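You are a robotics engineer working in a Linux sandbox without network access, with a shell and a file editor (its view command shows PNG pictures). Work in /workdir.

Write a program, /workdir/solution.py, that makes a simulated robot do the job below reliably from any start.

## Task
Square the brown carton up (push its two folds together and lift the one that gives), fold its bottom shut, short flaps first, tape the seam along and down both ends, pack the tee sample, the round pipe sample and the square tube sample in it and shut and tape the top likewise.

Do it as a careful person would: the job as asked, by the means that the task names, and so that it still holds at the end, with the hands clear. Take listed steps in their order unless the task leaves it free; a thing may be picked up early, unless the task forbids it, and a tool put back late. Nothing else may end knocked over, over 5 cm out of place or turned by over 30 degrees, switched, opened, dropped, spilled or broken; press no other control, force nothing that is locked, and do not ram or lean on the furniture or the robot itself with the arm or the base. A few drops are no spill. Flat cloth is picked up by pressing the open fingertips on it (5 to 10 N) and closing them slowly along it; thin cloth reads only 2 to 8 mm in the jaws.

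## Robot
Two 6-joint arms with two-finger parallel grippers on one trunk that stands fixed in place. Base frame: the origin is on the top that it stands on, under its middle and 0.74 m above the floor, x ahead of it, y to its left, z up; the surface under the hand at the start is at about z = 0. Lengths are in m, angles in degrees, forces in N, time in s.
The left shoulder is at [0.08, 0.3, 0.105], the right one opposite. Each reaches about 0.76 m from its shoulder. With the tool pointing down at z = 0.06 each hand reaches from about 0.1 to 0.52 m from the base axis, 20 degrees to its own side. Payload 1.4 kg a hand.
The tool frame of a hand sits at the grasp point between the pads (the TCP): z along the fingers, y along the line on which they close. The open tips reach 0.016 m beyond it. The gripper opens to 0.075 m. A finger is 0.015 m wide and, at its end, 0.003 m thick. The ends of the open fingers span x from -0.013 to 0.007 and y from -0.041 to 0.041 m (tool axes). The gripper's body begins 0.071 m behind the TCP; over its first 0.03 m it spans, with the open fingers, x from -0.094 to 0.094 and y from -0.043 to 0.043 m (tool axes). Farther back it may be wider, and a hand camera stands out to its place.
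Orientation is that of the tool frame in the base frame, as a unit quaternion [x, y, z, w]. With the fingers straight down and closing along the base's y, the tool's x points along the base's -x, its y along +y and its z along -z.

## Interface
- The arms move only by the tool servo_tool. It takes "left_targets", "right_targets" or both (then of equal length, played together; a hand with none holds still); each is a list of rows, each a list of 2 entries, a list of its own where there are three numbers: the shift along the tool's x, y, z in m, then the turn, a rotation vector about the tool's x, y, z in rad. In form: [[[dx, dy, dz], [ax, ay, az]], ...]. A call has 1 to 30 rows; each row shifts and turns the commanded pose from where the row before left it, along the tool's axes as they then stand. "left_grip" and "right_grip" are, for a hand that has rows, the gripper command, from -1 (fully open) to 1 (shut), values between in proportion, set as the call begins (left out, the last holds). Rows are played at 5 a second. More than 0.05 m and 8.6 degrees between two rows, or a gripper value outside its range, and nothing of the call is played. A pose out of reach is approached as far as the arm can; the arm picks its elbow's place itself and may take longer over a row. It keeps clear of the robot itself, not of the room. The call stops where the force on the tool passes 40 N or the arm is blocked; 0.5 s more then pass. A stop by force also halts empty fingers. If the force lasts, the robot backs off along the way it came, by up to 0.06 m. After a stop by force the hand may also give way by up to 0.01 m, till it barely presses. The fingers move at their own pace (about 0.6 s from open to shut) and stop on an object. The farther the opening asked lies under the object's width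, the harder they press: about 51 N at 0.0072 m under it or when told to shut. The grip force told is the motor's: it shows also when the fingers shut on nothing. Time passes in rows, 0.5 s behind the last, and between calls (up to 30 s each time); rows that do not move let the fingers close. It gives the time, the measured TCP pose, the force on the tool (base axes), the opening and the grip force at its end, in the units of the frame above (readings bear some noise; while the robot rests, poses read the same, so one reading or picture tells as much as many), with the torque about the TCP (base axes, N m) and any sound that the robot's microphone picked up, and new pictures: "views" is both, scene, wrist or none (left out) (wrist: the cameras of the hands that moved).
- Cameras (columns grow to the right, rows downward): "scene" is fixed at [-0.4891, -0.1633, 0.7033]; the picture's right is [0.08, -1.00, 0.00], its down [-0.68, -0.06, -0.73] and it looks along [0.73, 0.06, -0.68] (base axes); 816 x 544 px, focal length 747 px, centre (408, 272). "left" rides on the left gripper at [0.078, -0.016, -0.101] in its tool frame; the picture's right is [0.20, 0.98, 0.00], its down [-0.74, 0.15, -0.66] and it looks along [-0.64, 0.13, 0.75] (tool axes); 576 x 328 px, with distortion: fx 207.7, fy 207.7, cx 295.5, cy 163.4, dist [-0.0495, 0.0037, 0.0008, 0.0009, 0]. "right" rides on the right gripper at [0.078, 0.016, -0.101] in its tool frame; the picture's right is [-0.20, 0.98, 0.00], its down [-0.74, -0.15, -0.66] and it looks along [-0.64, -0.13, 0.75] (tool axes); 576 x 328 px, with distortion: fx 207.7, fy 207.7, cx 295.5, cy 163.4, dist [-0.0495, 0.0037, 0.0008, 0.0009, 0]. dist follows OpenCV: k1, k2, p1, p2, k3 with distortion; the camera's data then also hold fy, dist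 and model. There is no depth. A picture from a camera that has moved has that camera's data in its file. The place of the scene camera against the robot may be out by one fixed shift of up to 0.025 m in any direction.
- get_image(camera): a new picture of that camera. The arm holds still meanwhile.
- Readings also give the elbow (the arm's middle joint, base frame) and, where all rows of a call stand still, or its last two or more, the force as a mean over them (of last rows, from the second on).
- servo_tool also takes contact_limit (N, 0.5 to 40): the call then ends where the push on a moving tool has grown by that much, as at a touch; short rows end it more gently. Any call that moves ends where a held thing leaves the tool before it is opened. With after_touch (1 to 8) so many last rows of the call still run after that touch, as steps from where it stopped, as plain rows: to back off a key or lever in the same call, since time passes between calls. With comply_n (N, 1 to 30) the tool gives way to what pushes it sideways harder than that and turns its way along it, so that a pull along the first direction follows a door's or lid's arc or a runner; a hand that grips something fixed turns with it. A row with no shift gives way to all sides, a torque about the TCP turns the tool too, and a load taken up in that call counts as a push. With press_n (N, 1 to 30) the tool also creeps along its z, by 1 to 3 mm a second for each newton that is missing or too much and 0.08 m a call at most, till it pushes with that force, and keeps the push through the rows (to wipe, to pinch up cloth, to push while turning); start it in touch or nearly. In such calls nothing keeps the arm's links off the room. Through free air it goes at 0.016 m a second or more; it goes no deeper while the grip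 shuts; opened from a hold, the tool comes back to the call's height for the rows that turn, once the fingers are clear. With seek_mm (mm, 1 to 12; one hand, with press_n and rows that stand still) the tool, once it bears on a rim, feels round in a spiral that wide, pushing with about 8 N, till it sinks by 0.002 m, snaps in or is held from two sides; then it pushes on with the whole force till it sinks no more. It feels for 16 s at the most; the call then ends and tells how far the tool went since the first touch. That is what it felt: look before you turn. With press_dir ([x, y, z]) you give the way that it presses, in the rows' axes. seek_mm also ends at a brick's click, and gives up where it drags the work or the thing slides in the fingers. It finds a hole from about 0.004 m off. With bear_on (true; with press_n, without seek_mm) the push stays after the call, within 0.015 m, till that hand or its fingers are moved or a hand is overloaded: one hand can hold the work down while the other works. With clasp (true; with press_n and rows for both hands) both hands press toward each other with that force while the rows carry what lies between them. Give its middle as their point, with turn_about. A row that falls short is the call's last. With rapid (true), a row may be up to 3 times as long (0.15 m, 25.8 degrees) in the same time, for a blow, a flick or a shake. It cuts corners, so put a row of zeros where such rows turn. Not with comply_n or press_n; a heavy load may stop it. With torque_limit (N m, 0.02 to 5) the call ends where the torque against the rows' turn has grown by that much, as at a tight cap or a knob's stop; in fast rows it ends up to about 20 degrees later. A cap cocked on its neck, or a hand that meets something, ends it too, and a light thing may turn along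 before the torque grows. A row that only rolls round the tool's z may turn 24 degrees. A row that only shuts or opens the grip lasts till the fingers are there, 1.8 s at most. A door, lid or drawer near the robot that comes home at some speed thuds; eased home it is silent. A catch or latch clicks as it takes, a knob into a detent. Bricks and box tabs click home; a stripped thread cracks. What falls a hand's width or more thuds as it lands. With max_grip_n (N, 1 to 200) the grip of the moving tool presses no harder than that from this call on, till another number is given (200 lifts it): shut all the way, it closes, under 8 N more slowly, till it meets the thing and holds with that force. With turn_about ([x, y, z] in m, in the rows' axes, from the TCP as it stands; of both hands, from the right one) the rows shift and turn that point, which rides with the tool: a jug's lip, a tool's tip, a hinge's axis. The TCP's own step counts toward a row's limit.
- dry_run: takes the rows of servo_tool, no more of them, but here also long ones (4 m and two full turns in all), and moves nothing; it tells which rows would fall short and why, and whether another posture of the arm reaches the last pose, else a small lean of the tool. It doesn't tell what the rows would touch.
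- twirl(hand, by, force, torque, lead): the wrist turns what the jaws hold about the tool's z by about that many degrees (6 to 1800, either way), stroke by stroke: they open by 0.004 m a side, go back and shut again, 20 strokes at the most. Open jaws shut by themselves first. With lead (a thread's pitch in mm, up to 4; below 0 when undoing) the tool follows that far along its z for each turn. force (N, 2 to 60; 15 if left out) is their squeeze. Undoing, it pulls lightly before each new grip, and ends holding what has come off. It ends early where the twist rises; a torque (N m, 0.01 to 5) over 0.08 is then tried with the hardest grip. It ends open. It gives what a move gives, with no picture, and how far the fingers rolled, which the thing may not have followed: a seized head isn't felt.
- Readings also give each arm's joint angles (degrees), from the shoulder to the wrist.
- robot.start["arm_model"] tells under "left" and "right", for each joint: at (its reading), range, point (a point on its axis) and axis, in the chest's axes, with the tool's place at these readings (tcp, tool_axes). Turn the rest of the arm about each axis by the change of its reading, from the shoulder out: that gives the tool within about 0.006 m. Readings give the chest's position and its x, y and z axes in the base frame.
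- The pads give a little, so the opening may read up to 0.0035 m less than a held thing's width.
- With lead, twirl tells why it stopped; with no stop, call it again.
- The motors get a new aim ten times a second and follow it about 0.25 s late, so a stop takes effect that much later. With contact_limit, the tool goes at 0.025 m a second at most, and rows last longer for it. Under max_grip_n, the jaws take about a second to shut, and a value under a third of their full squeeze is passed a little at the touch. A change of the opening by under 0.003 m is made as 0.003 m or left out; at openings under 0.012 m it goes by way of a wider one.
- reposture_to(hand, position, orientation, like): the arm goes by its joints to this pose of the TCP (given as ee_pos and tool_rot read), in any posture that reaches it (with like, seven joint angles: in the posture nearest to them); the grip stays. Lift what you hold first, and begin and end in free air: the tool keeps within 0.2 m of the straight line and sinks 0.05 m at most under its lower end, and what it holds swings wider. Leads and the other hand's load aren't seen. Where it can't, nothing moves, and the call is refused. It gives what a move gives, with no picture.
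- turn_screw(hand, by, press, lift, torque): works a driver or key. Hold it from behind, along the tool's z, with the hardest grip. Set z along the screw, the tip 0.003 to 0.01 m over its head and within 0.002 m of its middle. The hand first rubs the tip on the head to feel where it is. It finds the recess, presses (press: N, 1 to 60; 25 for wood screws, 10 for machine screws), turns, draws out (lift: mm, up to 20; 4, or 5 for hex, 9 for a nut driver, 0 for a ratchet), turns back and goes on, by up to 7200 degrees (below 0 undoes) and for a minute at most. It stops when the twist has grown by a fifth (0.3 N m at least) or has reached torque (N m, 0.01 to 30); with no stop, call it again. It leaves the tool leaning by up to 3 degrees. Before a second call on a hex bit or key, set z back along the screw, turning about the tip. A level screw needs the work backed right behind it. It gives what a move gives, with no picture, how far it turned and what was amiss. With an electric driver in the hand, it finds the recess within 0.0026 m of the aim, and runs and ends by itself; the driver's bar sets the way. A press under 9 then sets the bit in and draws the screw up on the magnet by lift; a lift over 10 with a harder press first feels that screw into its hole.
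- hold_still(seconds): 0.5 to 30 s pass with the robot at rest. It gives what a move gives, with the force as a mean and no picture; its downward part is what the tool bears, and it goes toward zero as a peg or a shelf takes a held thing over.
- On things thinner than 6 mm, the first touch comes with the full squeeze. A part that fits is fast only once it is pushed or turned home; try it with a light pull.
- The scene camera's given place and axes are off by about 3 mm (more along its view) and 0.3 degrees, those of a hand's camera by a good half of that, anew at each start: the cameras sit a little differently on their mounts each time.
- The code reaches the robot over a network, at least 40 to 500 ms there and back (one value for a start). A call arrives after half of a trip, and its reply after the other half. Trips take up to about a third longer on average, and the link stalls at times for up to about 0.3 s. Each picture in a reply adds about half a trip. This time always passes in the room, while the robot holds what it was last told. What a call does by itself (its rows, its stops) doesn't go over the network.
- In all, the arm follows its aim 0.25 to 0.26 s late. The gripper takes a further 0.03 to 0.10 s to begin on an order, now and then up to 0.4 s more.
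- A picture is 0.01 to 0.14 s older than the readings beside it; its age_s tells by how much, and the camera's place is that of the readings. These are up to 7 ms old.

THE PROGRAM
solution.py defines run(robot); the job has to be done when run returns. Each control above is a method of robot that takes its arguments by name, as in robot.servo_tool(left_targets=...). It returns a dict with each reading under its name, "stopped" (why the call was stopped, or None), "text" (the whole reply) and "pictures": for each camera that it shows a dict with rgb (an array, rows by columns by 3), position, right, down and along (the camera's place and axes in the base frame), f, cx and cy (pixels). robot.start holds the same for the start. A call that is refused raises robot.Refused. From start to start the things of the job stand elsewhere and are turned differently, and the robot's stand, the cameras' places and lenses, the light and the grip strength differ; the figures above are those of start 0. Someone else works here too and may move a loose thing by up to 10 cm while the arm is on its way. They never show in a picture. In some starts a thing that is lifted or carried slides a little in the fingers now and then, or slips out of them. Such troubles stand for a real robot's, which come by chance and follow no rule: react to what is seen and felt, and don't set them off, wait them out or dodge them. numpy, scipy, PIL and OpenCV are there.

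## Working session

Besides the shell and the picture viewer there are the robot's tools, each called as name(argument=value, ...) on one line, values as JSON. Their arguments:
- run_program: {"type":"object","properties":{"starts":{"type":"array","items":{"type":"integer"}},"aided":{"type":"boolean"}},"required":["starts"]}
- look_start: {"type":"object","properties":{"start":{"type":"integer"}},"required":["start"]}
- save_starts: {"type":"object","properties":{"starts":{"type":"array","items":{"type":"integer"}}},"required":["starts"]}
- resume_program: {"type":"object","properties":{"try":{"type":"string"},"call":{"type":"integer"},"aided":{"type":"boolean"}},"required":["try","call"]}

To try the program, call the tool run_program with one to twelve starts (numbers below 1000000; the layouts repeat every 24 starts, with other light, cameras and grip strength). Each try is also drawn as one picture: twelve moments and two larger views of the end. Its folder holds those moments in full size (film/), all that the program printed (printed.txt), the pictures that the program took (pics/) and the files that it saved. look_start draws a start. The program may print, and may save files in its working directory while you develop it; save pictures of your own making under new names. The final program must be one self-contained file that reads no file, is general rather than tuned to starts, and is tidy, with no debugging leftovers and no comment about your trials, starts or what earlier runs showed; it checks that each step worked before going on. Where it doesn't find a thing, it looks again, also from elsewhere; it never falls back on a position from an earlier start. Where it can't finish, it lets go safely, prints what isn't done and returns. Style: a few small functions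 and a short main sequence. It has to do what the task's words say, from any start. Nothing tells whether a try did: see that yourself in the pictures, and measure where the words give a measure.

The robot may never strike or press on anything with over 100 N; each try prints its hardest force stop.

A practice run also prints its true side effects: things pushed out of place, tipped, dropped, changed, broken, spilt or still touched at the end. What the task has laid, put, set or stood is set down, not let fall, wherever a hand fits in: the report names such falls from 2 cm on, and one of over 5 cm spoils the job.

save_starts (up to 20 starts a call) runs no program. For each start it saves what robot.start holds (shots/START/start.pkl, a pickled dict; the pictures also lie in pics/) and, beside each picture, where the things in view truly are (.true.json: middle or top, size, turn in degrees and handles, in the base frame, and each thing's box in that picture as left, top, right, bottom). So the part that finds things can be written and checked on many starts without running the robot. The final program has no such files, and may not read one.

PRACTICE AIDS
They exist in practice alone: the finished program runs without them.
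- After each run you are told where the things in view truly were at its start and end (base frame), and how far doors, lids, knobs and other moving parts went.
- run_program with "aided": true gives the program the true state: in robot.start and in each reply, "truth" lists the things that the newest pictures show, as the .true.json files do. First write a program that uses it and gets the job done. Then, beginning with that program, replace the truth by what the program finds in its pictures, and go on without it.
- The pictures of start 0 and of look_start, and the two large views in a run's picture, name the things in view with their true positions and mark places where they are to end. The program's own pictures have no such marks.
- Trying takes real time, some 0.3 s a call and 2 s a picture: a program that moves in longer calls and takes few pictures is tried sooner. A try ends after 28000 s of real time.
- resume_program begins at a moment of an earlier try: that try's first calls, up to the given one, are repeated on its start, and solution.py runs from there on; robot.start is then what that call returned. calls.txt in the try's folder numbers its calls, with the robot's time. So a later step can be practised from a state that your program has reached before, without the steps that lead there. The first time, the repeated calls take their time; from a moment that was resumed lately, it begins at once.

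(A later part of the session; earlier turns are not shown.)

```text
truly, at the start (base frame, m): brown carton middle [0.103, -0.145, 0.002], turned -45.0 degrees; tee sample middle [0.602, -0.254, 0.018], turned 140.0 degrees; brown carton inside top [0.071, -0.176, 0.079], turned -45.0 degrees; round pipe sample middle [0.634, -0.385, 0.019], turned 24.0 degrees; square tube sample middle [0.807, -0.35, 0.015], turned 139.0 degrees; red tape gun middle [0.401, -0.41, 0.029], turned 50.0 degrees; brown carton back top flap middle [0.271, -0.188, 0.011], turned to 0.0 degrees (shut 90.0, open 0.0); brown carton back wall middle [0.209, -0.251, 0.011], turned to 178.0 degrees (shut 90.0, open 0.0); brown carton back bottom flap middle [0.146, -0.314, 0.011], turned to 0.0 degrees (shut 90.0, open 0.0); leaflet middle [0.404, 0.044, 0.133], turned -45.0 degrees; brown carton front top flap middle [0.165, -0.082, 0.002], turned to 0.0 degrees (shut 90.0, open 0.0); brown carton left top flap middle [0.138, -0.06, 0.008], turned to 0.0 degrees (shut 90.0, open 0.0); insulating tape middle [0.697, -0.477, 0.01], turned -51.0 degrees; brown carton left wall middle [0.078, -0.12, 0.008], turned to 2.0 degrees (shut 90.0, open 0.0); brown carton front bottom flap middle [0.04, -0.208, 0.002], turned to 0.0 degrees (shut 90.0, open 0.0); brown carton left bottom flap middle [0.018, -0.18, 0.008], turned to 0.0 degrees (shut 90.0, open 0.0)
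truly, at the end (base frame, m): brown carton middle [0.384, -0.14, 0.052], turned -63.0 degrees; tee sample middle [0.36, -0.167, 0.024], turned 116.0 degrees; round pipe sample middle [0.576, -0.386, 0.019], turned 26.0 degrees; square tube sample middle [0.597, -0.352, 0.015], turned 135.0 degrees; insulating tape middle [0.697, -0.477, 0.01], turned -51.0 degrees; brown carton right top flap middle [0.367, -0.277, 0.137], turned to -0.0 degrees (shut 90.0, open 0.0); red tape gun middle [0.429, -0.543, 0.029], turned 53.0 degrees; brown carton right wall middle [0.367, -0.277, 0.052], turned to 87.4 degrees (shut 90.0, open 0.0); brown carton left top flap middle [0.27, -0.085, 0.136], turned to 12.4 degrees (shut 90.0, open 0.0); brown carton front top flap middle [0.384, -0.14, 0.141], turned to 0.1 degrees (shut 90.0, open 0.0); brown carton left wall middle [0.266, -0.078, 0.052], turned to 87.4 degrees (shut 90.0, open 0.0); brown carton back top flap middle [0.25, -0.215, 0.141], turned to 0.6 degrees (shut 90.0, open 0.0); brown carton front bottom flap middle [0.349, -0.157, 0.002], turned to 90.3 degrees (shut 90.0, open 0.0); leaflet middle [0.439, 0.059, 0.133], turned -51.0 degrees; brown carton left bottom flap middle [0.285, -0.111, 0.008], turned to 93.0 degrees (shut 90.0, open 0.0); brown carton back wall middle [0.249, -0.215, 0.052], turned to 92.6 degrees (shut 90.0, open 0.0)
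truly, parts that move: brown carton back top flap turns from 90 (shut) to 0 (open) degrees: 0 at the start, 0 to 6.8 on the way, 0.6 at the end; brown carton back wall turns from 90 (shut) to 0 (open) degrees: 178 at the start, 45 to 178 on the way, 92.6 at the end; brown carton back bottom flap turns from 90 (shut) to 0 (open) degrees: 0 at the start, -1.8 to 90.5 on the way, 90.2 at the end; brown carton front top flap turns from 90 (shut) to 0 (open) degrees: 0 at the start, -2.6 to 2 on the way, 0.1 at the end; brown carton left top flap turns from 90 (shut) to 0 (open) degrees: 0 at the start, 0 to 31.9 on the way, 12.4 at the end; brown carton left wall turns from 90 (shut) to 0 (open) degrees: 2 at the start, 2 to 135 on the way, 87.4 at the end; brown carton front bottom flap turns from 90 (shut) to 0 (open) degrees: 0 at the start, 0 to 90.5 on the way, 90.3 at the end; brown carton left bottom flap turns from 90 (shut) to 0 (open) degrees: 0 at the start, 0 to 158.3 on the way, 93 at the end

start 4: the program ran to its end; ended at 2903 s after 1733 calls; force stops 0; side effects: lab tape gun is still touched; picture: runs/086_start4/film.png
truly, at the start (base frame, m): brown carton middle [0.103, -0.145, 0.002], turned -45.0 degrees; tee sample middle [0.677, -0.174, 0.018], turned 154.0 degrees; brown carton inside top [0.071, -0.176, 0.079], turned -45.0 degrees; round pipe sample middle [0.319, -0.12, 0.019], turned -164.0 degrees; square tube sample middle [0.663, -0.305, 0.015], turned -29.0 degrees; red tape gun middle [0.401, -0.41, 0.029], turned 50.0 degrees; brown carton back top flap middle [0.271, -0.188, 0.011], turned to 0.0 degrees (shut 90.0, open 0.0); brown carton back wall middle [0.209, -0.251, 0.011], turned to 178.0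 degrees (shut 90.0, open 0.0); brown carton back bottom flap middle [0.146, -0.314, 0.011], turned to 0.0 degrees (shut 90.0, open 0.0); leaflet middle [0.403, 0.041, 0.133], turned -44.0 degrees; brown carton front top flap middle [0.165, -0.082, 0.002], turned to 0.0 degrees (shut 90.0, open 0.0); brown carton left top flap middle [0.138, -0.06, 0.008], turned to 0.0 degrees (shut 90.0, open 0.0); insulating tape middle [0.697, -0.477, 0.01], turned -51.0 degrees; brown carton left wall middle [0.078, -0.12, 0.008], turned to 2.0 degrees (shut 90.0, open 0.0); brown carton front bottom flap middle [0.04, -0.208, 0.002], turned to 0.0 degrees (shut 90.0, open 0.0); brown carton left bottom flap middle [0.018, -0.18, 0.008], turned to 0.0 degrees (shut 90.0, open 0.0)
truly, at the end (base frame, m): brown carton middle [0.392, -0.155, 0.052], turned -56.0 degrees; red tape gun middle [0.441, -0.366, 0.181], turned 125.0 degrees; brown carton left top flap middle [0.29, -0.138, 0.096], turned to 95.3 degrees (shut 90.0, open 0.0); brown carton front top flap middle [0.36, -0.176, 0.103], turned to 90.4 degrees (shut 90.0, open 0.0); brown carton back top flap middle [0.3, -0.225, 0.103], turned to 90.2 degrees (shut 90.0, open 0.0); brown carton left wall middle [0.268, -0.107, 0.052], turned to 87.4 degrees (shut 90.0, open 0.0); brown carton back wall middle [0.268, -0.246, 0.052], turned to 92.6 degrees (shut 90.0, open 0.0); leaflet middle [0.404, 0.069, 0.133], turned -48.0 degrees; insulating tape middle [0.697, -0.477, 0.01], turned -51.0 degrees
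truly, parts that move: brown carton back top flap turns from 90 (shut) to 0 (open) degrees: 0 at the start, 0 to 90.5 on the way, 90.2 at the end; brown carton back wall turns from 90 (shut) to 0 (open) degrees: 178 at the start, 45 to 178 on the way, 92.6 at the end; brown carton back bottom flap turns from 90 (shut) to 0 (open) degrees: 0 at the start, -1.5 to 90.5 on the way, 90 at the end; brown carton front top flap turns from 90 (shut) to 0 (open) degrees: 0 at the start, -2.2 to 90.5 on the way, 90.4 at the end; brown carton left top flap turns from 90 (shut) to 0 (open) degrees: 0 at the start, 0 to 157.2 on the way, 95.3 at the end; brown carton left wall turns from 90 (shut) to 0 (open) degrees: 2 at the start, 2 to 135 on the way, 87.4 at the end; brown carton front bottom flap turns from 90 (shut) to 0 (open) degrees: 0 at the start, -1.3 to 90.4 on the way, 90 at the end; brown carton left bottom flap turns from 90 (shut) to 0 (open) degrees: 0 at the start, 0 to 152.7 on the way, 89.7 at the end

start 5: the program ran to its end; ended at 605 s after 336 calls; force stops 0; side effects: none; picture: runs/086_start5/film.png
truly, at the start (base frame, m): brown carton middle [0.103, -0.145, 0.002], turned -45.0 degrees; tee sample middle [0.629, -0.254, 0.018], turned 137.0 degrees; brown carton inside top [0.071, -0.176, 0.079], turned -45.0 degrees; round pipe sample middle [0.605, -0.156, 0.019], turned 136.0 degrees; square tube sample middle [0.684, -0.361, 0.015], turned 122.0 degrees; red tape gun middle [0.401, -0.41, 0.029], turned 50.0 degrees; brown carton back top flap middle [0.271, -0.188, 0.011], turned to 0.0 degrees (shut 90.0, open 0.0); brown carton back wall middle [0.209, -0.251, 0.011], turned to 178.0 degrees (shut 90.0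, open 0.0); brown carton back bottom flap middle [0.146, -0.314, 0.011], turned to 0.0 degrees (shut 90.0, open 0.0); leaflet middle [0.406, 0.042, 0.133], turned -45.0 degrees; brown carton front top flap middle [0.165, -0.082, 0.002], turned to 0.0 degrees (shut 90.0, open 0.0); brown carton left top flap middle [0.138, -0.06, 0.008], turned to 0.0 degrees (shut 90.0, open 0.0); insulating tape middle [0.697, -0.477, 0.01], turned -51.0 degrees; brown carton left wall middle [0.078, -0.12, 0.008], turned to 2.0 degrees (shut 90.0, open 0.0); brown carton front bottom flap middle [0.04, -0.208, 0.002], turned to 0.0 degrees (shut 90.0, open 0.0); brown carton left bottom flap middle [0.018, -0.18, 0.008], turned to 0.0 degrees (shut 90.0, open 0.0)
truly, at the end (base frame, m): brown carton middle [0.263, -0.179, 0.127], turned -46.0 degrees; tee sample middle [0.629, -0.254, 0.018], turned 137.0 degrees; brown carton inside top [0.319, -0.125, 0.171], turned -46.0 degrees; round pipe sample middle [0.605, -0.156, 0.019], turned 136.0 degrees; square tube sample middle [0.684, -0.361, 0.015], turned 122.0 degrees; brown carton front bottom flap middle [0.264, -0.178, 0.215], turned to 1.5 degrees (shut 90.0, open 0.0); brown carton left bottom flap middle [0.246, -0.05, 0.211], turned to -1.3 degrees (shut 90.0, open 0.0); brown carton back bottom flap middle [0.385, -0.085, 0.215], turned to 0.2 degrees (shut 90.0, open 0.0); brown carton left wall middle [0.247, -0.051, 0.127], turned to 83.4 degrees (shut 90.0, open 0.0); brown carton right bottom flap middle [0.402, -0.213, 0.211], turned to -0.0 degrees (shut 90.0, open 0.0); brown carton back wall middle [0.385, -0.085, 0.127], turned to 96.6 degrees (shut 90.0, open 0.0); brown carton right wall middle [0.402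, -0.212, 0.127], turned to 83.4 degrees (shut 90.0, open 0.0); brown carton front top flap middle [0.264, -0.179, 0.038], turned to 0.5 degrees (shut 90.0, open 0.0); brown carton left top flap middle [0.247, -0.052, 0.042], turned to 0.9 degrees (shut 90.0, open 0.0); brown carton back top flap middle [0.385, -0.085, 0.038], turned to 0.6 degrees (shut 90.0, open 0.0); brown carton right top flap middle [0.402, -0.212, 0.042], turned to 0.0 degrees (shut 90.0, open 0.0)
truly, parts that move: brown carton back top flap turns from 90 (shut) to 0 (open) degrees: 0 at the start, 0 to 0.6 on the way, 0.6 at the end; brown carton back wall turns from 90 (shut) to 0 (open) degrees: 178 at the start, 45 to 178 on the way, 96.6 at the end; brown carton back bottom flap turns from 90 (shut) to 0 (open) degrees: 0 at the start, -1.7 to 1.3 on the way, 0.2 at the end; brown carton front top flap turns from 90 (shut) to 0 (open) degrees: 0 at the start, 0 to 0.5 on the way, 0.5 at the end; brown carton left top flap turns from 90 (shut) to 0 (open) degrees: 0 at the start, 0 to 9 on the way, 0.9 at the end; brown carton left wall turns from 90 (shut) to 0 (open) degrees: 2 at the start, 2 to 135 on the way, 83.4 at the end; brown carton front bottom flap turns from 90 (shut) to 0 (open) degrees: 0 at the start, 0 to 1.6 on the way, 1.5 at the end; brown carton left bottom flap turns from 90 (shut) to 0 (open) degrees: 0 at the start, -1.4 to 0 on the way, -1.3 at the end

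start 6: the program ran to its end; ended at 2901 s after 1983 calls; force stops 0; side effects: lab carton front top is still touched; lab tape gun is still touched; picture: runs/086_start6/film.png
truly, at the start (base frame, m): brown carton middle [0.122, -0.18, 0.002], turned -42.0 degrees; tee sample middle [0.618, -0.309, 0.018], turned 47.0 degrees; brown carton inside top [0.092, -0.213, 0.079], turned -42.0 degrees; round pipe sample middle [0.369, -0.138, 0.019], turned 59.0 degrees; square tube sample middle [0.687, -0.201, 0.015], turned 175.0 degrees; red tape gun middle [0.401, -0.41, 0.029], turned 50.0 degrees; brown carton back top flap middle [0.293, -0.215, 0.011], turned to 0.0 degrees (shut 90.0, open 0.0); brown carton back wall middle [0.233, -0.28, 0.011], turned to 178.0 degrees (shut 90.0, open 0.0); brown carton back bottom flap middle [0.173, -0.346, 0.011], turned to 0.0 degrees (shut 90.0, open 0.0); leaflet middle [0.396, 0.066, 0.133], turned -40.0 degrees; brown carton front top flap middle [0.182, -0.114, 0.002], turned to 0.0 degrees (shut 90.0, open 0.0); brown carton left top flap middle [0.153, -0.093, 0.008], turned to 0.0 degrees (shut 90.0, open 0.0); brown carton left wall middle [0.096, -0.156, 0.008], turned to 2.0 degrees (shut 90.0, open 0.0); brown carton front bottom flap middle [0.062, -0.245, 0.002], turned to 0.0 degrees (shut 90.0, open 0.0); insulating tape middle [0.697, -0.477, 0.01], turned -51.0 degrees; brown carton left bottom flap middle [0.039, -0.219, 0.008], turned to 0.0 degrees (shut 90.0, open 0.0)
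truly, at the end (base frame, m): brown carton middle [0.406, -0.16, 0.052], turned -60.0 degrees; brown carton front top flap middle [0.373, -0.179, 0.103], turned to 90.4 degrees (shut 90.0, open 0.0); brown carton left top flap middle [0.306, -0.137, 0.096], turned to 94.9 degrees (shut 90.0, open 0.0); red tape gun middle [0.3, -0.14, 0.259], turned -67.0 degrees; brown carton back top flap middle [0.309, -0.224, 0.103], turned to 90.4 degrees (shut 90.0, open 0.0); brown carton left wall middle [0.285, -0.105, 0.052], turned to 87.4 degrees (shut 90.0, open 0.0); brown carton back wall middle [0.276, -0.243, 0.052], turned to 92.6 degrees (shut 90.0, open 0.0); leaflet middle [0.396, 0.066, 0.133], turned -40.0 degrees
truly, parts that move: brown carton back top flap turns from 90 (shut) to 0 (open) degrees: 0 at the start, 0 to 90.5 on the way, 90.4 at the end; brown carton back wall turns from 90 (shut) to 0 (open) degrees: 178 at the start, 45 to 178 on the way, 92.6 at the end; brown carton back bottom flap turns from 90 (shut) to 0 (open) degrees: 0 at the start, -0.6 to 90.5 on the way, 90 at the end; brown carton front top flap turns from 90 (shut) to 0 (open) degrees: 0 at the start, -1.6 to 90.5 on the way, 90.4 at the end; brown carton left top flap turns from 90 (shut) to 0 (open) degrees: 0 at the start, 0 to 157.1 on the way, 94.9 at the end; brown carton left wall turns from 90 (shut) to 0 (open) degrees: 2 at the start, 2 to 135 on the way, 87.4 at the end; brown carton front bottom flap turns from 90 (shut) to 0 (open) degrees: 0 at the start, -0.3 to 90.4 on the way, 90 at the end; brown carton left bottom flap turns from 90 (shut) to 0 (open) degrees: 0 at the start, 0 to 157.6 on the way, 89.7 at the end

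start 9: the program ran to its end; ended at 1630 s after 884 calls; force stops 0; side effects: none; picture: runs/086_start9/film.png
truly, at the start (base frame, m): tee sample middle [0.608, -0.193, 0.018], turned 140.0 degrees; brown carton inside top [0.093, -0.175, 0.079], turned -67.0 degrees; round pipe sample middle [0.685, -0.099, 0.019], turned -132.0 degrees; square tube sample middle [0.608, -0.382, 0.015], turned -66.0 degrees; brown carton back top flap middle [0.274, -0.262, 0.011], turned to 0.0 degrees (shut 90.0, open 0.0); red tape gun middle [0.401, -0.48, 0.029], turned 50.0 degrees; brown carton back wall middle [0.192, -0.297, 0.011], turned to 178.0 degrees (shut 90.0, open 0.0); leaflet middle [0.422, 0.034, 0.133], turned -35.0 degrees; brown carton front top flap middle [0.216, -0.124, 0.002], turned to 0.0 degrees (shut 90.0, open 0.0); brown carton left top flap middle [0.199, -0.093, 0.008], turned to 0.0 degrees (shut 90.0, open 0.0); brown carton back bottom flap middle [0.11, -0.331, 0.011], turned to 0.0 degrees (shut 90.0, open 0.0); brown carton left wall middle [0.121, -0.126, 0.008], turned to 2.0 degrees (shut 90.0, open 0.0); brown carton front bottom flap middle [0.052, -0.192, 0.002], turned to 0.0 degrees (shut 90.0, open 0.0); brown carton left bottom flap middle [0.042, -0.158, 0.008], turned to 0.0 degrees (shut 90.0, open 0.0); insulating tape middle [0.697, -0.548, 0.01], turned -51.0 degrees
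truly, at the end (base frame, m): brown carton middle [0.262, -0.258, 0.127], turned -50.0 degrees; tee sample middle [0.608, -0.193, 0.018], turned 140.0 degrees; brown carton inside top [0.321, -0.21, 0.171], turned -50.0 degrees; round pipe sample middle [0.278, -0.5, 0.019], turned -128.0 degrees; square tube sample middle [0.608, -0.382, 0.015], turned -66.0 degrees; brown carton right bottom flap middle [0.371, -0.268, 0.173], turned to 90.0 degrees (shut 90.0, open 0.0); brown carton right wall middle [0.394, -0.298, 0.127], turned to 87.5 degrees (shut 90.0, open 0.0); brown carton back bottom flap middle [0.355, -0.19, 0.177], turned to 90.3 degrees (shut 90.0, open 0.0); brown carton front bottom flap middle [0.291, -0.234, 0.177], turned to 90.2 degrees (shut 90.0, open 0.0); brown carton back wall middle [0.384, -0.166, 0.127], turned to 92.5 degrees (shut 90.0, open 0.0); brown carton right top flap middle [0.394, -0.298, 0.042], turned to -0.0 degrees (shut 90.0, open 0.0); brown carton left bottom flap middle [0.275, -0.156, 0.171], turned to 93.8 degrees (shut 90.0, open 0.0); brown carton front top flap middle [0.262, -0.258, 0.038], turned to -0.0 degrees (shut 90.0, open 0.0); brown carton left wall middle [0.252, -0.126, 0.127], turned to 87.5 degrees (shut 90.0, open 0.0); brown carton left top flap middle [0.252, -0.126, 0.042], turned to 0.6 degrees (shut 90.0, open 0.0); red tape gun middle [0.366, -0.569, 0.029], turned 21.0 degrees
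truly, parts that move: brown carton back top flap turns from 90 (shut) to 0 (open) degrees: 0 at the start, -1.3 to 7.7 on the way, 0.9 at the end; brown carton back wall turns from 90 (shut) to 0 (open) degrees: 178 at the start, 45 to 178 on the way, 92.5 at the end; brown carton front top flap turns from 90 (shut) to 0 (open) degrees: 0 at the start, -2.7 to 2.5 on the way, -0 at the end; brown carton left top flap turns from 90 (shut) to 0 (open) degrees: 0 at the start, 0 to 9 on the way, 0.6 at the end; brown carton back bottom flap turns from 90 (shut) to 0 (open) degrees: 0 at the start, -1.7 to 90.4 on the way, 90.3 at the end; brown carton left wall turns from 90 (shut) to 0 (open) degrees: 2 at the start, 2 to 135 on the way, 87.5 at the end; brown carton front bottom flap turns from 90 (shut) to 0 (open) degrees: 0 at the start, -1.2 to 90.4 on the way, 90.2 at the end; brown carton left bottom flap turns from 90 (shut) to 0 (open) degrees: 0 at the start, 0 to 155.3 on the way, 93.8 at the end

start 11: the program ran to its end; ended at 1261 s after 651 calls; force stops 0; side effects: none; picture: runs/086_start11/film.png
truly, at the start (base frame, m): tee sample middle [0.324, -0.66, 0.018], turned 19.0 degrees; brown carton inside top [0.128, -0.005, 0.079], turned -120.0 degrees; round pipe sample middle [0.287, -0.393, 0.019], turned 117.0 degrees; square tube sample middle [0.521, -0.652, 0.015], turned 120.0 degrees; red tape gun middle [0.144, -0.523, 0.029], turned 5.0 degrees; insulating tape middle [0.305, -0.78, 0.01], turned -96.0 degrees; brown carton right top flap middle [0.148, -0.23, 0.004], turned to -0.0 degrees (shut 90.0, open 0.0); brown carton back top flap middle [0.169, -0.202, 0.011], turned to 0.0 degrees (shut 90.0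, open 0.0); brown carton left wall middle [0.184, 0.003, 0.008], turned to 2.0 degrees (shut 90.0, open 0.0); brown carton left top flap middle [0.258, -0.039, 0.008], turned to 0.0 degrees (shut 90.0, open 0.0); brown carton left bottom flap middle [0.111, 0.045, 0.008], turned to 0.0 degrees (shut 90.0, open 0.0); brown carton front top flap middle [0.244, -0.072, 0.002], turned to 0.0 degrees (shut 90.0, open 0.0); brown carton back wall middle [0.092, -0.157, 0.011], turned to 178.0 degrees (shut 90.0, open 0.0); brown carton front bottom flap middle [0.09, 0.017, 0.002], turned to 0.0 degrees (shut 90.0, open 0.0); leaflet middle [0.479, -0.259, 0.133], turned -97.0 degrees
truly, at the end (base frame, m): brown carton middle [0.243, -0.263, 0.127], turned -45.0 degrees; tee sample middle [0.324, -0.66, 0.018], turned 19.0 degrees; brown carton inside top [0.297, -0.209, 0.171], turned -45.0 degrees; round pipe sample middle [0.429, -0.494, 0.019], turned 151.0 degrees; square tube sample middle [0.521, -0.652, 0.015], turned 120.0 degrees; brown carton left wall middle [0.22, -0.132, 0.126], turned to 87.4 degrees (shut 90.0, open 0.0); brown carton left bottom flap middle [0.246, -0.16, 0.17], turned to 95.1 degrees (shut 90.0, open 0.0); brown carton left top flap middle [0.22, -0.132, 0.042], turned to 0.6 degrees (shut 90.0, open 0.0); brown carton back bottom flap middle [0.334, -0.18, 0.2], turned to 53.1 degrees (shut 90.0, open 0.0); brown carton front bottom flap middle [0.245, -0.261, 0.215], turned to 4.3 degrees (shut 90.0, open 0.0); brown carton back wall middle [0.356, -0.159, 0.126], turned to 92.6 degrees (shut 90.0, open 0.0); brown carton front top flap middle [0.243, -0.262, 0.038], turned to 1.1 degrees (shut 90.0, open 0.0); brown carton back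 top flap middle [0.354, -0.161, 0.038], turned to 4.1 degrees (shut 90.0, open 0.0); brown carton right bottom flap middle [0.352, -0.262, 0.174], turned to 89.5 degrees (shut 90.0, open 0.0); brown carton right wall middle [0.378, -0.29, 0.126], turned to 87.4 degrees (shut 90.0, open 0.0); brown carton right top flap middle [0.379, -0.291, 0.042], turned to -1.4 degrees (shut 90.0, open 0.0)
truly, parts that move: brown carton right top flap turns from 90 (shut) to 0 (open) degrees: -0 at the start, -1.4 to -0 on the way, -1.4 at the end; brown carton back top flap turns from 90 (shut) to 0 (open) degrees: 0 at the start, -1.2 to 15.7 on the way, 4.1 at the end; brown carton left wall turns from 90 (shut) to 0 (open) degrees: 2 at the start, 2 to 135 on the way, 87.4 at the end; brown carton left top flap turns from 90 (shut) to 0 (open) degrees: 0 at the start, 0 to 10.2 on the way, 0.6 at the end; brown carton left bottom flap turns from 90 (shut) to 0 (open) degrees: 0 at the start, 0 to 157.1 on the way, 95.1 at the end; brown carton front top flap turns from 90 (shut) to 0 (open) degrees: 0 at the start, -2.6 to 3.2 on the way, 1.1 at the end; brown carton back wall turns from 90 (shut) to 0 (open) degrees: 178 at the start, 45 to 178 on the way, 92.6 at the end; brown carton front bottom flap turns from 90 (shut) to 0 (open) degrees: 0 at the start, -0.5 to 15.5 on the way, 4.3 at the end

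start 13: the program ran to its end; ended at 562 s after 298 calls; force stops 0; side effects: none; picture: runs/086_start13/film.png
truly, at the start (base frame, m): brown carton middle [0.146, -0.148, 0.002], turned -34.0 degrees; tee sample middle [0.566, -0.312, 0.018], turned -29.0 degrees; brown carton inside top [0.121, -0.185, 0.079], turned -34.0 degrees; round pipe sample middle [0.582, -0.552, 0.019], turned -111.0 degrees; square tube sample middle [0.754, -0.436, 0.015], turned 39.0 degrees; leaflet middle [0.392, 0.036, 0.133], turned -32.0 degrees; red tape gun middle [0.401, -0.48, 0.029], turned 50.0 degrees; brown carton right bottom flap middle [0.253, -0.321, 0.004], turned to -0.0 degrees (shut 90.0, open 0.0); brown carton back bottom flap middle [0.221, -0.305, 0.011], turned to 0.0 degrees (shut 90.0, open 0.0); brown carton left top flap middle [0.164, -0.058, 0.008], turned to 0.0 degrees (shut 90.0, open 0.0); brown carton front top flap middle [0.196, -0.074, 0.002], turned to 0.0 degrees (shut 90.0, open 0.0); brown carton back top flap middle [0.32, -0.157, 0.011], turned to 0.0 degrees (shut 90.0, open 0.0); brown carton back wall middle [0.271, -0.231, 0.011], turned to 178.0 degrees (shut 90.0, open 0.0); brown carton left wall middle [0.117, -0.128, 0.008], turned to 2.0 degrees (shut 90.0, open 0.0); brown carton front bottom flap middle [0.097, -0.222, 0.002], turned to 0.0 degrees (shut 90.0, open 0.0)
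truly, at the end (base frame, m): brown carton middle [0.282, -0.201, 0.002], turned -64.0 degrees; tee sample middle [0.566, -0.312, 0.018], turned -29.0 degrees; brown carton inside top [0.241, -0.22, 0.079], turned -64.0 degrees; round pipe sample middle [0.582, -0.552, 0.019], turned -111.0 degrees; square tube sample middle [0.698, -0.382, 0.015], turned 15.0 degrees; brown carton left wall middle [0.266, -0.169, 0.008], turned to 2.0 degrees (shut 90.0, open 0.0); brown carton left top flap middle [0.343, -0.132, 0.008], turned to 0.0 degrees (shut 90.0, open 0.0); brown carton left bottom flap middle [0.19, -0.207, 0.008], turned to 0.0 degrees (shut 90.0, open 0.0); brown carton front top flap middle [0.361, -0.162, 0.002], turned to 0.1 degrees (shut 90.0, open 0.0); brown carton front bottom flap middle [0.202, -0.24, 0.002], turned to 0.1 degrees (shut 90.0, open 0.0); brown carton back wall middle [0.347, -0.336, 0.011], turned to 178.0 degrees (shut 90.0, open 0.0); brown carton back bottom flap middle [0.267, -0.375, 0.011], turned to 0.0 degrees (shut 90.0, open 0.0); brown carton back top flap middle [0.427, -0.297, 0.011], turned to 0.0 degrees (shut 90.0, open 0.0); leaflet middle [0.392, 0.036, 0.133], turned -32.0 degrees; red tape gun middle [0.411, -0.55, 0.029], turned 46.0 degrees
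truly, parts that move: brown carton right bottom flap turns from 90 (shut) to 0 (open) degrees: -0 at the start, -0 to -0 on the way, -0 at the end; brown carton back bottom flap turns from 90 (shut) to 0 (open) degrees: 0 at the start, 0 to 0 on the way, 0 at the end; brown carton left top flap turns from 90 (shut) to 0 (open) degrees: 0 at the start, 0 to 0 on the way, 0 at the end; brown carton front top flap turns from 90 (shut) to 0 (open) degrees: 0 at the start, 0 to 0.1 on the way, 0.1 at the end; brown carton back top flap turns from 90 (shut) to 0 (open) degrees: 0 at the start, 0 to 0 on the way, 0 at the end; brown carton back wall turns from 90 (shut) to 0 (open) degrees: 178 at the start, 178 to 178 on the way, 178 at the end; brown carton left wall turns from 90 (shut) to 0 (open) degrees: 2 at the start, 2 to 2 on the way, 2 at the end; brown carton front bottom flap turns from 90 (shut) to 0 (open) degrees: 0 at the start, 0 to 0.1 on the way, 0.1 at the end

start 19: the program ran to its end; ended at 545 s after 161 calls; force stops 0; side effects: none; picture: runs/086_start19/film.png
truly, at the start (base frame, m): brown carton middle [0.099, -0.16, 0.002], turned -46.0 degrees; tee sample middle [0.66, -0.415, 0.018], turned 50.0 degrees; brown carton inside top [0.067, -0.191, 0.079], turned -46.0 degrees; round pipe sample middle [0.717, -0.244, 0.019], turned 30.0 degrees; square tube sample middle [0.59, -0.347, 0.015], turned -71.0 degrees; red tape gun middle [0.401, -0.48, 0.029], turned 50.0 degrees; leaflet middle [0.356, -0.046, 0.133], turned -47.0 degrees; brown carton right bottom flap middle [0.168, -0.351, 0.004], turned to -0.0 degrees (shut 90.0, open 0.0); brown carton back bottom flap middle [0.14, -0.329, 0.011], turned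 to 0.0 degrees (shut 90.0, open 0.0); brown carton right wall middle [0.229, -0.292, 0.004], turned to 2.0 degrees (shut 90.0, open 0.0); brown carton left top flap middle [0.135, -0.075, 0.008], turned to 0.0 degrees (shut 90.0, open 0.0); brown carton back wall middle [0.204, -0.267, 0.011], turned to 178.0 degrees (shut 90.0, open 0.0); brown carton front top flap middle [0.163, -0.098, 0.002], turned to 0.0 degrees (shut 90.0, open 0.0); brown carton right top flap middle [0.289, -0.233, 0.004], turned to -0.0 degrees (shut 90.0, open 0.0); brown carton back top flap middle [0.267, -0.205, 0.011], turned to 0.0 degrees (shut 90.0, open 0.0); brown carton front bottom flap middle [0.036, -0.222, 0.002], turned to 0.0 degrees (shut 90.0, open 0.0)
truly, at the end (base frame, m): brown carton middle [0.099, -0.16, 0.002], turned -46.0 degrees; tee sample middle [0.66, -0.415, 0.018], turned 50.0 degrees; brown carton inside top [0.067, -0.191, 0.079], turned -46.0 degrees; round pipe sample middle [0.717, -0.244, 0.019], turned 30.0 degrees; square tube sample middle [0.59, -0.347, 0.015], turned -71.0 degrees; brown carton front top flap middle [0.163, -0.098, 0.002], turned to 0.0 degrees (shut 90.0, open 0.0); brown carton left top flap middle [0.135, -0.075, 0.008], turned to 0.0 degrees (shut 90.0, open 0.0); brown carton left wall middle [0.074, -0.135, 0.008], turned to 2.0 degrees (shut 90.0, open 0.0); brown carton back top flap middle [0.267, -0.205, 0.011], turned to 0.0 degrees (shut 90.0, open 0.0); leaflet middle [0.356, -0.046, 0.133], turned -47.0 degrees; brown carton back wall middle [0.204, -0.267, 0.011], turned to 178.0 degrees (shut 90.0, open 0.0); brown carton left bottom flap middle [0.014, -0.194, 0.008], turned to 0.0 degrees (shut 90.0, open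 0.0); brown carton front bottom flap middle [0.036, -0.222, 0.002], turned to 0.0 degrees (shut 90.0, open 0.0); red tape gun middle [0.401, -0.48, 0.029], turned 50.0 degrees; brown carton back bottom flap middle [0.14, -0.329, 0.011], turned to 0.0 degrees (shut 90.0, open 0.0)
truly, parts that move: brown carton right bottom flap turns from 90 (shut) to 0 (open) degrees: -0 at the start, -0 to -0 on the way, -0 at the end; brown carton back bottom flap turns from 90 (shut) to 0 (open) degrees: 0 at the start, 0 to 0 on the way, 0 at the end; brown carton right wall turns from 90 (shut) to 0 (open) degrees: 2 at the start, 2 to 2 on the way, 2 at the end; brown carton left top flap turns from 90 (shut) to 0 (open) degrees: 0 at the start, 0 to 0 on the way, 0 at the end; brown carton back wall turns from 90 (shut) to 0 (open) degrees: 178 at the start, 178 to 178 on the way, 178 at the end; brown carton front top flap turns from 90 (shut) to 0 (open) degrees: 0 at the start, 0 to 0 on the way, 0 at the end; brown carton right top flap turns from 90 (shut) to 0 (open) degrees: -0 at the start, -0 to -0 on the way, -0 at the end; brown carton back top flap turns from 90 (shut) to 0 (open) degrees: 0 at the start, 0 to 0 on the way, 0 at the end

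start 23: the program ran to its end; ended at 768 s after 406 calls; force stops 0; side effects: lab carton back bottom is still touched; picture: runs/086_start23/film.png
truly, at the start (base frame, m): brown carton middle [0.144, -0.195, 0.002], turned -52.0 degrees; tee sample middle [0.812, -0.411, 0.018], turned 51.0 degrees; brown carton inside top [0.109, -0.223, 0.079], turned -52.0 degrees; round pipe sample middle [0.549, -0.226, 0.019], turned -20.0 degrees; square tube sample middle [0.594, -0.35, 0.015], turned 104.0 degrees; brown carton back top flap middle [0.306, -0.259, 0.011], turned to 0.0 degrees (shut 90.0, open 0.0); red tape gun middle [0.401, -0.48, 0.029], turned 50.0 degrees; brown carton back wall middle [0.236, -0.314, 0.011], turned to 178.0 degrees (shut 90.0, open 0.0); leaflet middle [0.33, 0.008, 0.133], turned -58.0 degrees; brown carton front top flap middle [0.214, -0.141, 0.002], turned to 0.0 degrees (shut 90.0, open 0.0); brown carton back bottom flap middle [0.165, -0.368, 0.011], turned to 0.0 degrees (shut 90.0, open 0.0); brown carton left top flap middle [0.189, -0.116, 0.008], turned to 0.0 degrees (shut 90.0, open 0.0); brown carton left wall middle [0.122, -0.168, 0.008], turned to 2.0 degrees (shut 90.0, open 0.0); brown carton front bottom flap middle [0.074, -0.25, 0.002], turned to 0.0 degrees (shut 90.0, open 0.0); brown carton left bottom flap middle [0.055, -0.22, 0.008], turned to 0.0 degrees (shut 90.0, open 0.0); insulating tape middle [0.697, -0.548, 0.01], turned -51.0 degrees
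truly, at the end (base frame, m): brown carton middle [0.372, -0.199, 0.033], turned -49.0 degrees; tee sample middle [0.779, -0.372, 0.018], turned 8.0 degrees; brown carton inside top [0.353, -0.244, 0.107], turned -49.0 degrees; round pipe sample middle [0.582, -0.232, 0.019], turned -54.0 degrees; square tube sample middle [0.594, -0.35, 0.015], turned 104.0 degrees; brown carton back bottom flap middle [0.309, -0.17, 0.199], turned to -121.5 degrees (shut 90.0, open 0.0); brown carton back wall middle [0.326, -0.144, 0.167], turned to 45.0 degrees (shut 90.0, open 0.0); brown carton left wall middle [0.279, -0.09, 0.13], turned to 135.0 degrees (shut 90.0, open 0.0); brown carton left bottom flap middle [0.215, -0.146, 0.131], turned to -0.0 degrees (shut 90.0, open 0.0); brown carton back top flap middle [0.393, -0.086, 0.166], turned to 0.2 degrees (shut 90.0, open 0.0); brown carton left top flap middle [0.344, -0.035, 0.129], turned to 1.3 degrees (shut 90.0, open 0.0); brown carton front bottom flap middle [0.305, -0.257, 0.034], turned to 0.4 degrees (shut 90.0, open 0.0); brown carton right bottom flap middle [0.355, -0.309, 0.072], turned to -0.0 degrees (shut 90.0, open 0.0); brown carton right wall middle [0.419, -0.253, 0.071], turned to 135.0 degrees (shut 90.0, open 0.0); brown carton front top flap middle [0.439, -0.141, 0.032], turned to 1.3 degrees (shut 90.0, open 0.0); brown carton right top flap middle [0.484, -0.198, 0.07], turned to -1.2 degrees (shut 90.0, open 0.0)
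truly, parts that move: brown carton back top flap turns from 90 (shut) to 0 (open) degrees: 0 at the start, 0 to 0.2 on the way, 0.2 at the end; brown carton back wall turns from 90 (shut) to 0 (open) degrees: 178 at the start, 45 to 178 on the way, 45 at the end; brown carton front top flap turns from 90 (shut) to 0 (open) degrees: 0 at the start, 0 to 4.6 on the way, 1.3 at the end; brown carton back bottom flap turns from 90 (shut) to 0 (open) degrees: 0 at the start, -121.5 to 1.4 on the way, -121.5 at the end; brown carton left top flap turns from 90 (shut) to 0 (open) degrees: 0 at the start, 0 to 9.6 on the way, 1.3 at the end; brown carton left wall turns from 90 (shut) to 0 (open) degrees: 2 at the start, 2 to 135 on the way, 135 at the end; brown carton front bottom flap turns from 90 (shut) to 0 (open) degrees: 0 at the start, 0 to 0.4 on the way, 0.4 at the end; brown carton left bottom flap turns from 90 (shut) to 0 (open) degrees: 0 at the start, 0 to 0 on the way, -0 at the end
```

```bash
cd /workdir; for s in 0 1 2 3 4 5 6 9 11 13 19 23; do echo "--- $s"; grep -E "TROUBLE|^==|>>|Error|NOT FOUND" runs/086_start$s/printed.txt | sed -E 's/ W[0-9.]+.*//' | cut -c1-210 | awk '/^==/{printf "%s ",$0;next}{print}' ; echo; done
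```

```text
--- 0
== s0 @29 t76 == leaflet @29 t76    >>#59 ['stopped in row 2 (right hand): the arm was blocked; the commanded pose is now the measured one']
TROUBLE #60 a move was stopped: stopped in row 2 (right hand): the arm was blocked; the commanded pose is now the measured one ['make_room:2077', 'draw_near:2002', 'rake:1985', 'move:629', 'play:2259']
== leaflet @80 t174    >>#109 ['stopped in row 2 (right hand): the arm was blocked; the commanded pose is now the measured one']
TROUBLE #110 a move was stopped: stopped in row 2 (right hand): the arm was blocked; the commanded pose is now the measured one ['make_room:2077', 'draw_near:2002', 'rake:1985', 'move:629', 'play:2259']
== leaflet @130 t264    >>#159 ['stopped in row 2 (right hand): the arm was blocked; the commanded pose is now the measured one']
TROUBLE #160 a move was stopped: stopped in row 2 (right hand): the arm was blocked; the commanded pose is now the measured one ['make_room:2077', 'draw_near:2002', 'rake:1985', 'move:629', 'play:2259']
== end @160 t317 
--- 1
== s0 @37 t94 == leaflet @37 t94 TROUBLE #38 the right hand cannot reach there ['make_room:2077', 'draw_near:1999', 'pick:1244', 'approach:1194', 'bring:1166']
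== leaflet @45 t111 TROUBLE #46 the right hand cannot reach there ['make_room:2077', 'draw_near:1999', 'pick:1244', 'approach:1194', 'bring:1166']
== leaflet @53 t121 TROUBLE #54 the right hand cannot reach there ['make_room:2077', 'draw_near:1999', 'pick:1244', 'approach:1194', 'bring:1166']
== end @54 t124 
--- 2
== s0 @29 t72 TROUBLE #55 the arms would meet the robot ['make_room:2075', 'move_leaflet:1956', 'move:629', 'play:2259', 'play:606']
== leaflet @63 t115 #109 NOT FOUND square tube sample 3v
#112 NOT FOUND square tube sample 5v
#116 NOT FOUND square tube sample 7v
#119 NOT FOUND square tube sample 9v
#122 NOT FOUND square tube sample 11v
TROUBLE #126 the right hand cannot reach there ['make_room:2082', 'bring_closer:2022', 'pick:1244', 'approach:1194', 'bring:1166']
== leaflet @157 t278 == s1 @157 t278    >>#197 ["left hand out of reach, approached as far as the arm can: row 2 (row 2: the arm would meet the robot's body; short by 0.004 m and 1.0 degrees)"]
TROUBLE #198 a move was stopped: None ['square_up:1452', 'push_folds:1393', 'press:646', 'move:629', 'play:2259']
== end @198 t332 
--- 3
== s0 @29 t85 == leaflet @78 t149 #128 NOT FOUND square tube sample 3v
#179 NOT FOUND square tube sample 3v
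== s1 @182 t380 == s2 @300 t580 == s3 @350 t679 == s4 @611 t1162 == held @689 t1300 == aside @712 t1336 == put @772 t1430 == s5 @783 t1447 == s6 @804 t1489 == s7 @887 t1627 #891 NOT FOUND round pipe sample 3v
#895 NOT FOUND round pipe sample 5v
#895 NOT FOUND round pipe sample 5v
#898 NOT FOUND round pipe sample 7v
#898 NOT FOUND round pipe sample 7v
#901 NOT FOUND round pipe sample 9v
TROUBLE #901 the round pipe sample is not to be seen ['<lambda>:2158', 'pack:2135', 'fetch:2119']
#912 NOT FOUND round pipe sample 3v
#915 NOT FOUND round pipe sample 5v
#915 NOT FOUND round pipe sample 5v
#918 NOT FOUND round pipe sample 7v
#918 NOT FOUND round pipe sample 7v
#921 NOT FOUND round pipe sample 9v
TROUBLE #921 the round pipe sample is not to be seen ['<lambda>:2158', 'pack:2135', 'fetch:2119']
#932 NOT FOUND round pipe sample 3v
#935 NOT FOUND round pipe sample 5v
#935 NOT FOUND round pipe sample 5v
#938 NOT FOUND round pipe sample 7v
#938 NOT FOUND round pipe sample 7v
#941 NOT FOUND round pipe sample 9v
TROUBLE #941 the round pipe sample is not to be seen ['<lambda>:2158', 'pack:2135', 'fetch:2119']
== end @941 t1725 
--- 4
== s0 @29 t84 == leaflet @56 t119 == s1 @115 t210 == s2 @252 t432 == s3 @298 t520 == s4 @550 t992 == held @625 t1120 == aside @647 t1154 == put @708 t1245 == s5 @719 t1262 == s6 @740 t1305 == s7 @831 t1441 == s8 @877 t1509 == s9 @960 t1626    >>#1144 ["left hand out of reach, approached as far as the arm can: row 1 (row 1: the arm can't take that pose from this posture; short by 0.0 m and 3.0 degrees)"]
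TROUBLE #1145 a move was stopped: None ['shut:1741', 'fold_against:1693', 'approach:1194', 'bring:1161', 'travel:781', 'play:2259']
== s10 @1555 t2605 == held @1613 t2709 == aside @1637 t2744 == put @1697 t2834 TROUBLE #1708 the tape does not cover the seam []
== end @1733 t2903 
--- 5
== s0 @29 t78 == leaflet @29 t78 == s1 @57 t117 == s2 @225 t346 #276 NOT FOUND carton 3v
#279 NOT FOUND carton 5v
#283 NOT FOUND carton 7v
#286 NOT FOUND carton 9v
#289 NOT FOUND carton 11v
#292 NOT FOUND carton 13v
TROUBLE #292 the carton is not to be seen ['turn_bottom_up:1573', 'stand_up:1566']
#299 NOT FOUND carton 3v
#302 NOT FOUND carton 5v
#305 NOT FOUND carton 7v
#308 NOT FOUND carton 9v
#311 NOT FOUND carton 11v
#314 NOT FOUND carton 13v
TROUBLE #314 the carton is not to be seen []
#321 NOT FOUND carton 3v
#324 NOT FOUND carton 5v
#327 NOT FOUND carton 7v
#330 NOT FOUND carton 9v
#333 NOT FOUND carton 11v
#336 NOT FOUND carton 13v
TROUBLE #336 the carton is not to be seen []
== end @336 t604 
--- 6
== s0 @28 t65 == leaflet @28 t65 == s1 @85 t152 == s2 @199 t313 == s3 @250 t399 == s4 @490 t795 == held @563 t909 == aside @585 t938 == put @646 t1021 == s5 @657 t1036 == s6 @678 t1072 == s7 @767 t1186 == s8 @813 t1248 == s9 @900 t1357 == s10 @1470 t2181 == held @1568 t2323 == aside @1591 t2354 == put @1647 t2439 TROUBLE #1658 the tape does not cover the seam []
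== held @1757 t2592 == aside @1780 t2622 == put @1841 t2710 TROUBLE #1852 the tape does not cover the seam []
== held @1952 t2862 == aside @1975 t2892 == end @1983 t2901 
--- 9
== s0 @35 t112 == leaflet @57 t151 #92 NOT FOUND round pipe sample 3v
#95 NOT FOUND round pipe sample 3v
== s1 @127 t271 TROUBLE #128 no free way for the left hand ['square_up:1450', 'drag:1371', 'approach:1194', 'bring:1166', 'travel:774']
   >>#274 ['stopped in row 7 (left hand): the arm was blocked (hand on something outside); the commanded pose is now the measured one']
TROUBLE #276 a move was stopped: stopped in row 7 (left hand): the arm was blocked (hand on something outside); the commanded pose is now the measured one ['square_up:1452', 'push_folds:1404', 'play:2259']
== s2 @391 t737 == s3 @439 t836 == s4 @713 t1340 == held @790 t1478 == aside @812 t1513 == put @873 t1611 TROUBLE #884 the tape does not cover the seam []
== end @884 t1629 
--- 11
== s0 @31 t94 == leaflet @55 t139 == s1 @84 t189 == s2 @215 t432 TROUBLE #269 the arms would meet the robot ['turn_bottom_up:1573', 'stand_up:1546', 'move:629', 'play:2259', 'play:606']
== s3 @324 t596 #392 NOT FOUND carton 3v
TROUBLE #643 the right hand cannot reach there ['shut:1741', 'fold_against:1694', 'bring:1161']
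TROUBLE #651 the right hand cannot reach there ['shut:1741', 'fold_against:1693', 'approach:1194', 'bring:1161']
== end @651 t1260 
--- 13
== s0 @29 t85 == leaflet @29 t85    >>#59 ['stopped in row 2 (right hand): the arm was blocked; the commanded pose is now the measured one']
TROUBLE #60 a move was stopped: stopped in row 2 (right hand): the arm was blocked; the commanded pose is now the measured one ['make_room:2077', 'draw_near:2002', 'rake:1985', 'move:629', 'play:2259']
== leaflet @81 t196 #132 NOT FOUND square tube sample 3v
#135 NOT FOUND square tube sample 5v
#135 NOT FOUND square tube sample 5v
#138 NOT FOUND square tube sample 7v
#138 NOT FOUND square tube sample 7v
== s1 @141 t322    >>#225 ['stopped in row 7 (left hand): the arm was blocked (hand on something outside); the commanded pose is now the measured one']
TROUBLE #227 a move was stopped: stopped in row 7 (left hand): the arm was blocked (hand on something outside); the commanded pose is now the measured one ['square_up:1452', 'push_folds:1404', 'play:2259']
   >>#296 ['stopped in row 7 (left hand): the arm was blocked (hand on something outside); the commanded pose is now the measured one']
TROUBLE #298 a move was stopped: stopped in row 7 (left hand): the arm was blocked (hand on something outside); the commanded pose is now the measured one ['square_up:1452', 'push_folds:1404', 'play:2259']
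== end @298 t562 
--- 19
TROUBLE #52 not found: round pipe sample []
TROUBLE #110 not found: round pipe sample []
TROUBLE #161 not found: round pipe sample []
== end @161 t544 
--- 23
== s0 @30 t99 == leaflet @62 t136    >>#89 ['stopped in row 2 (right hand): the arm was blocked; the commanded pose is now the measured one']
TROUBLE #90 a move was stopped: stopped in row 2 (right hand): the arm was blocked; the commanded pose is now the measured one ['make_room:2077', 'draw_near:2002', 'rake:1985', 'move:629', 'play:2259']
#110 NOT FOUND carton 3v
== leaflet @114 t229    >>#147 ['stopped in row 11 (right hand): the arm was blocked; the commanded pose is now the measured one']
TROUBLE #148 a move was stopped: stopped in row 11 (right hand): the arm was blocked; the commanded pose is now the measured one ['make_room:2077', 'draw_near:2002', 'rake:1990', 'nudge:635', 'move:629', 'play:
#169 NOT FOUND carton 3v
== leaflet @173 t332 == s1 @198 t366 #278 NOT FOUND carton 3v
#316 NOT FOUND carton 3v
#320 NOT FOUND carton 5v
#323 NOT FOUND carton 7v
#326 NOT FOUND carton 9v
#329 NOT FOUND carton 11v
== s2 @332 t602 #359 NOT FOUND carton 3v
#362 NOT FOUND carton 3v
#389 NOT FOUND carton 3v
#392 NOT FOUND carton 5v
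#396 NOT FOUND carton 7v
#399 NOT FOUND carton 9v
#402 NOT FOUND carton 11v
#406 NOT FOUND carton 13v
TROUBLE #406 the carton is not to be seen ['turn_bottom_up:1573', 'stand_up:1566']
== end @406 t767 
```

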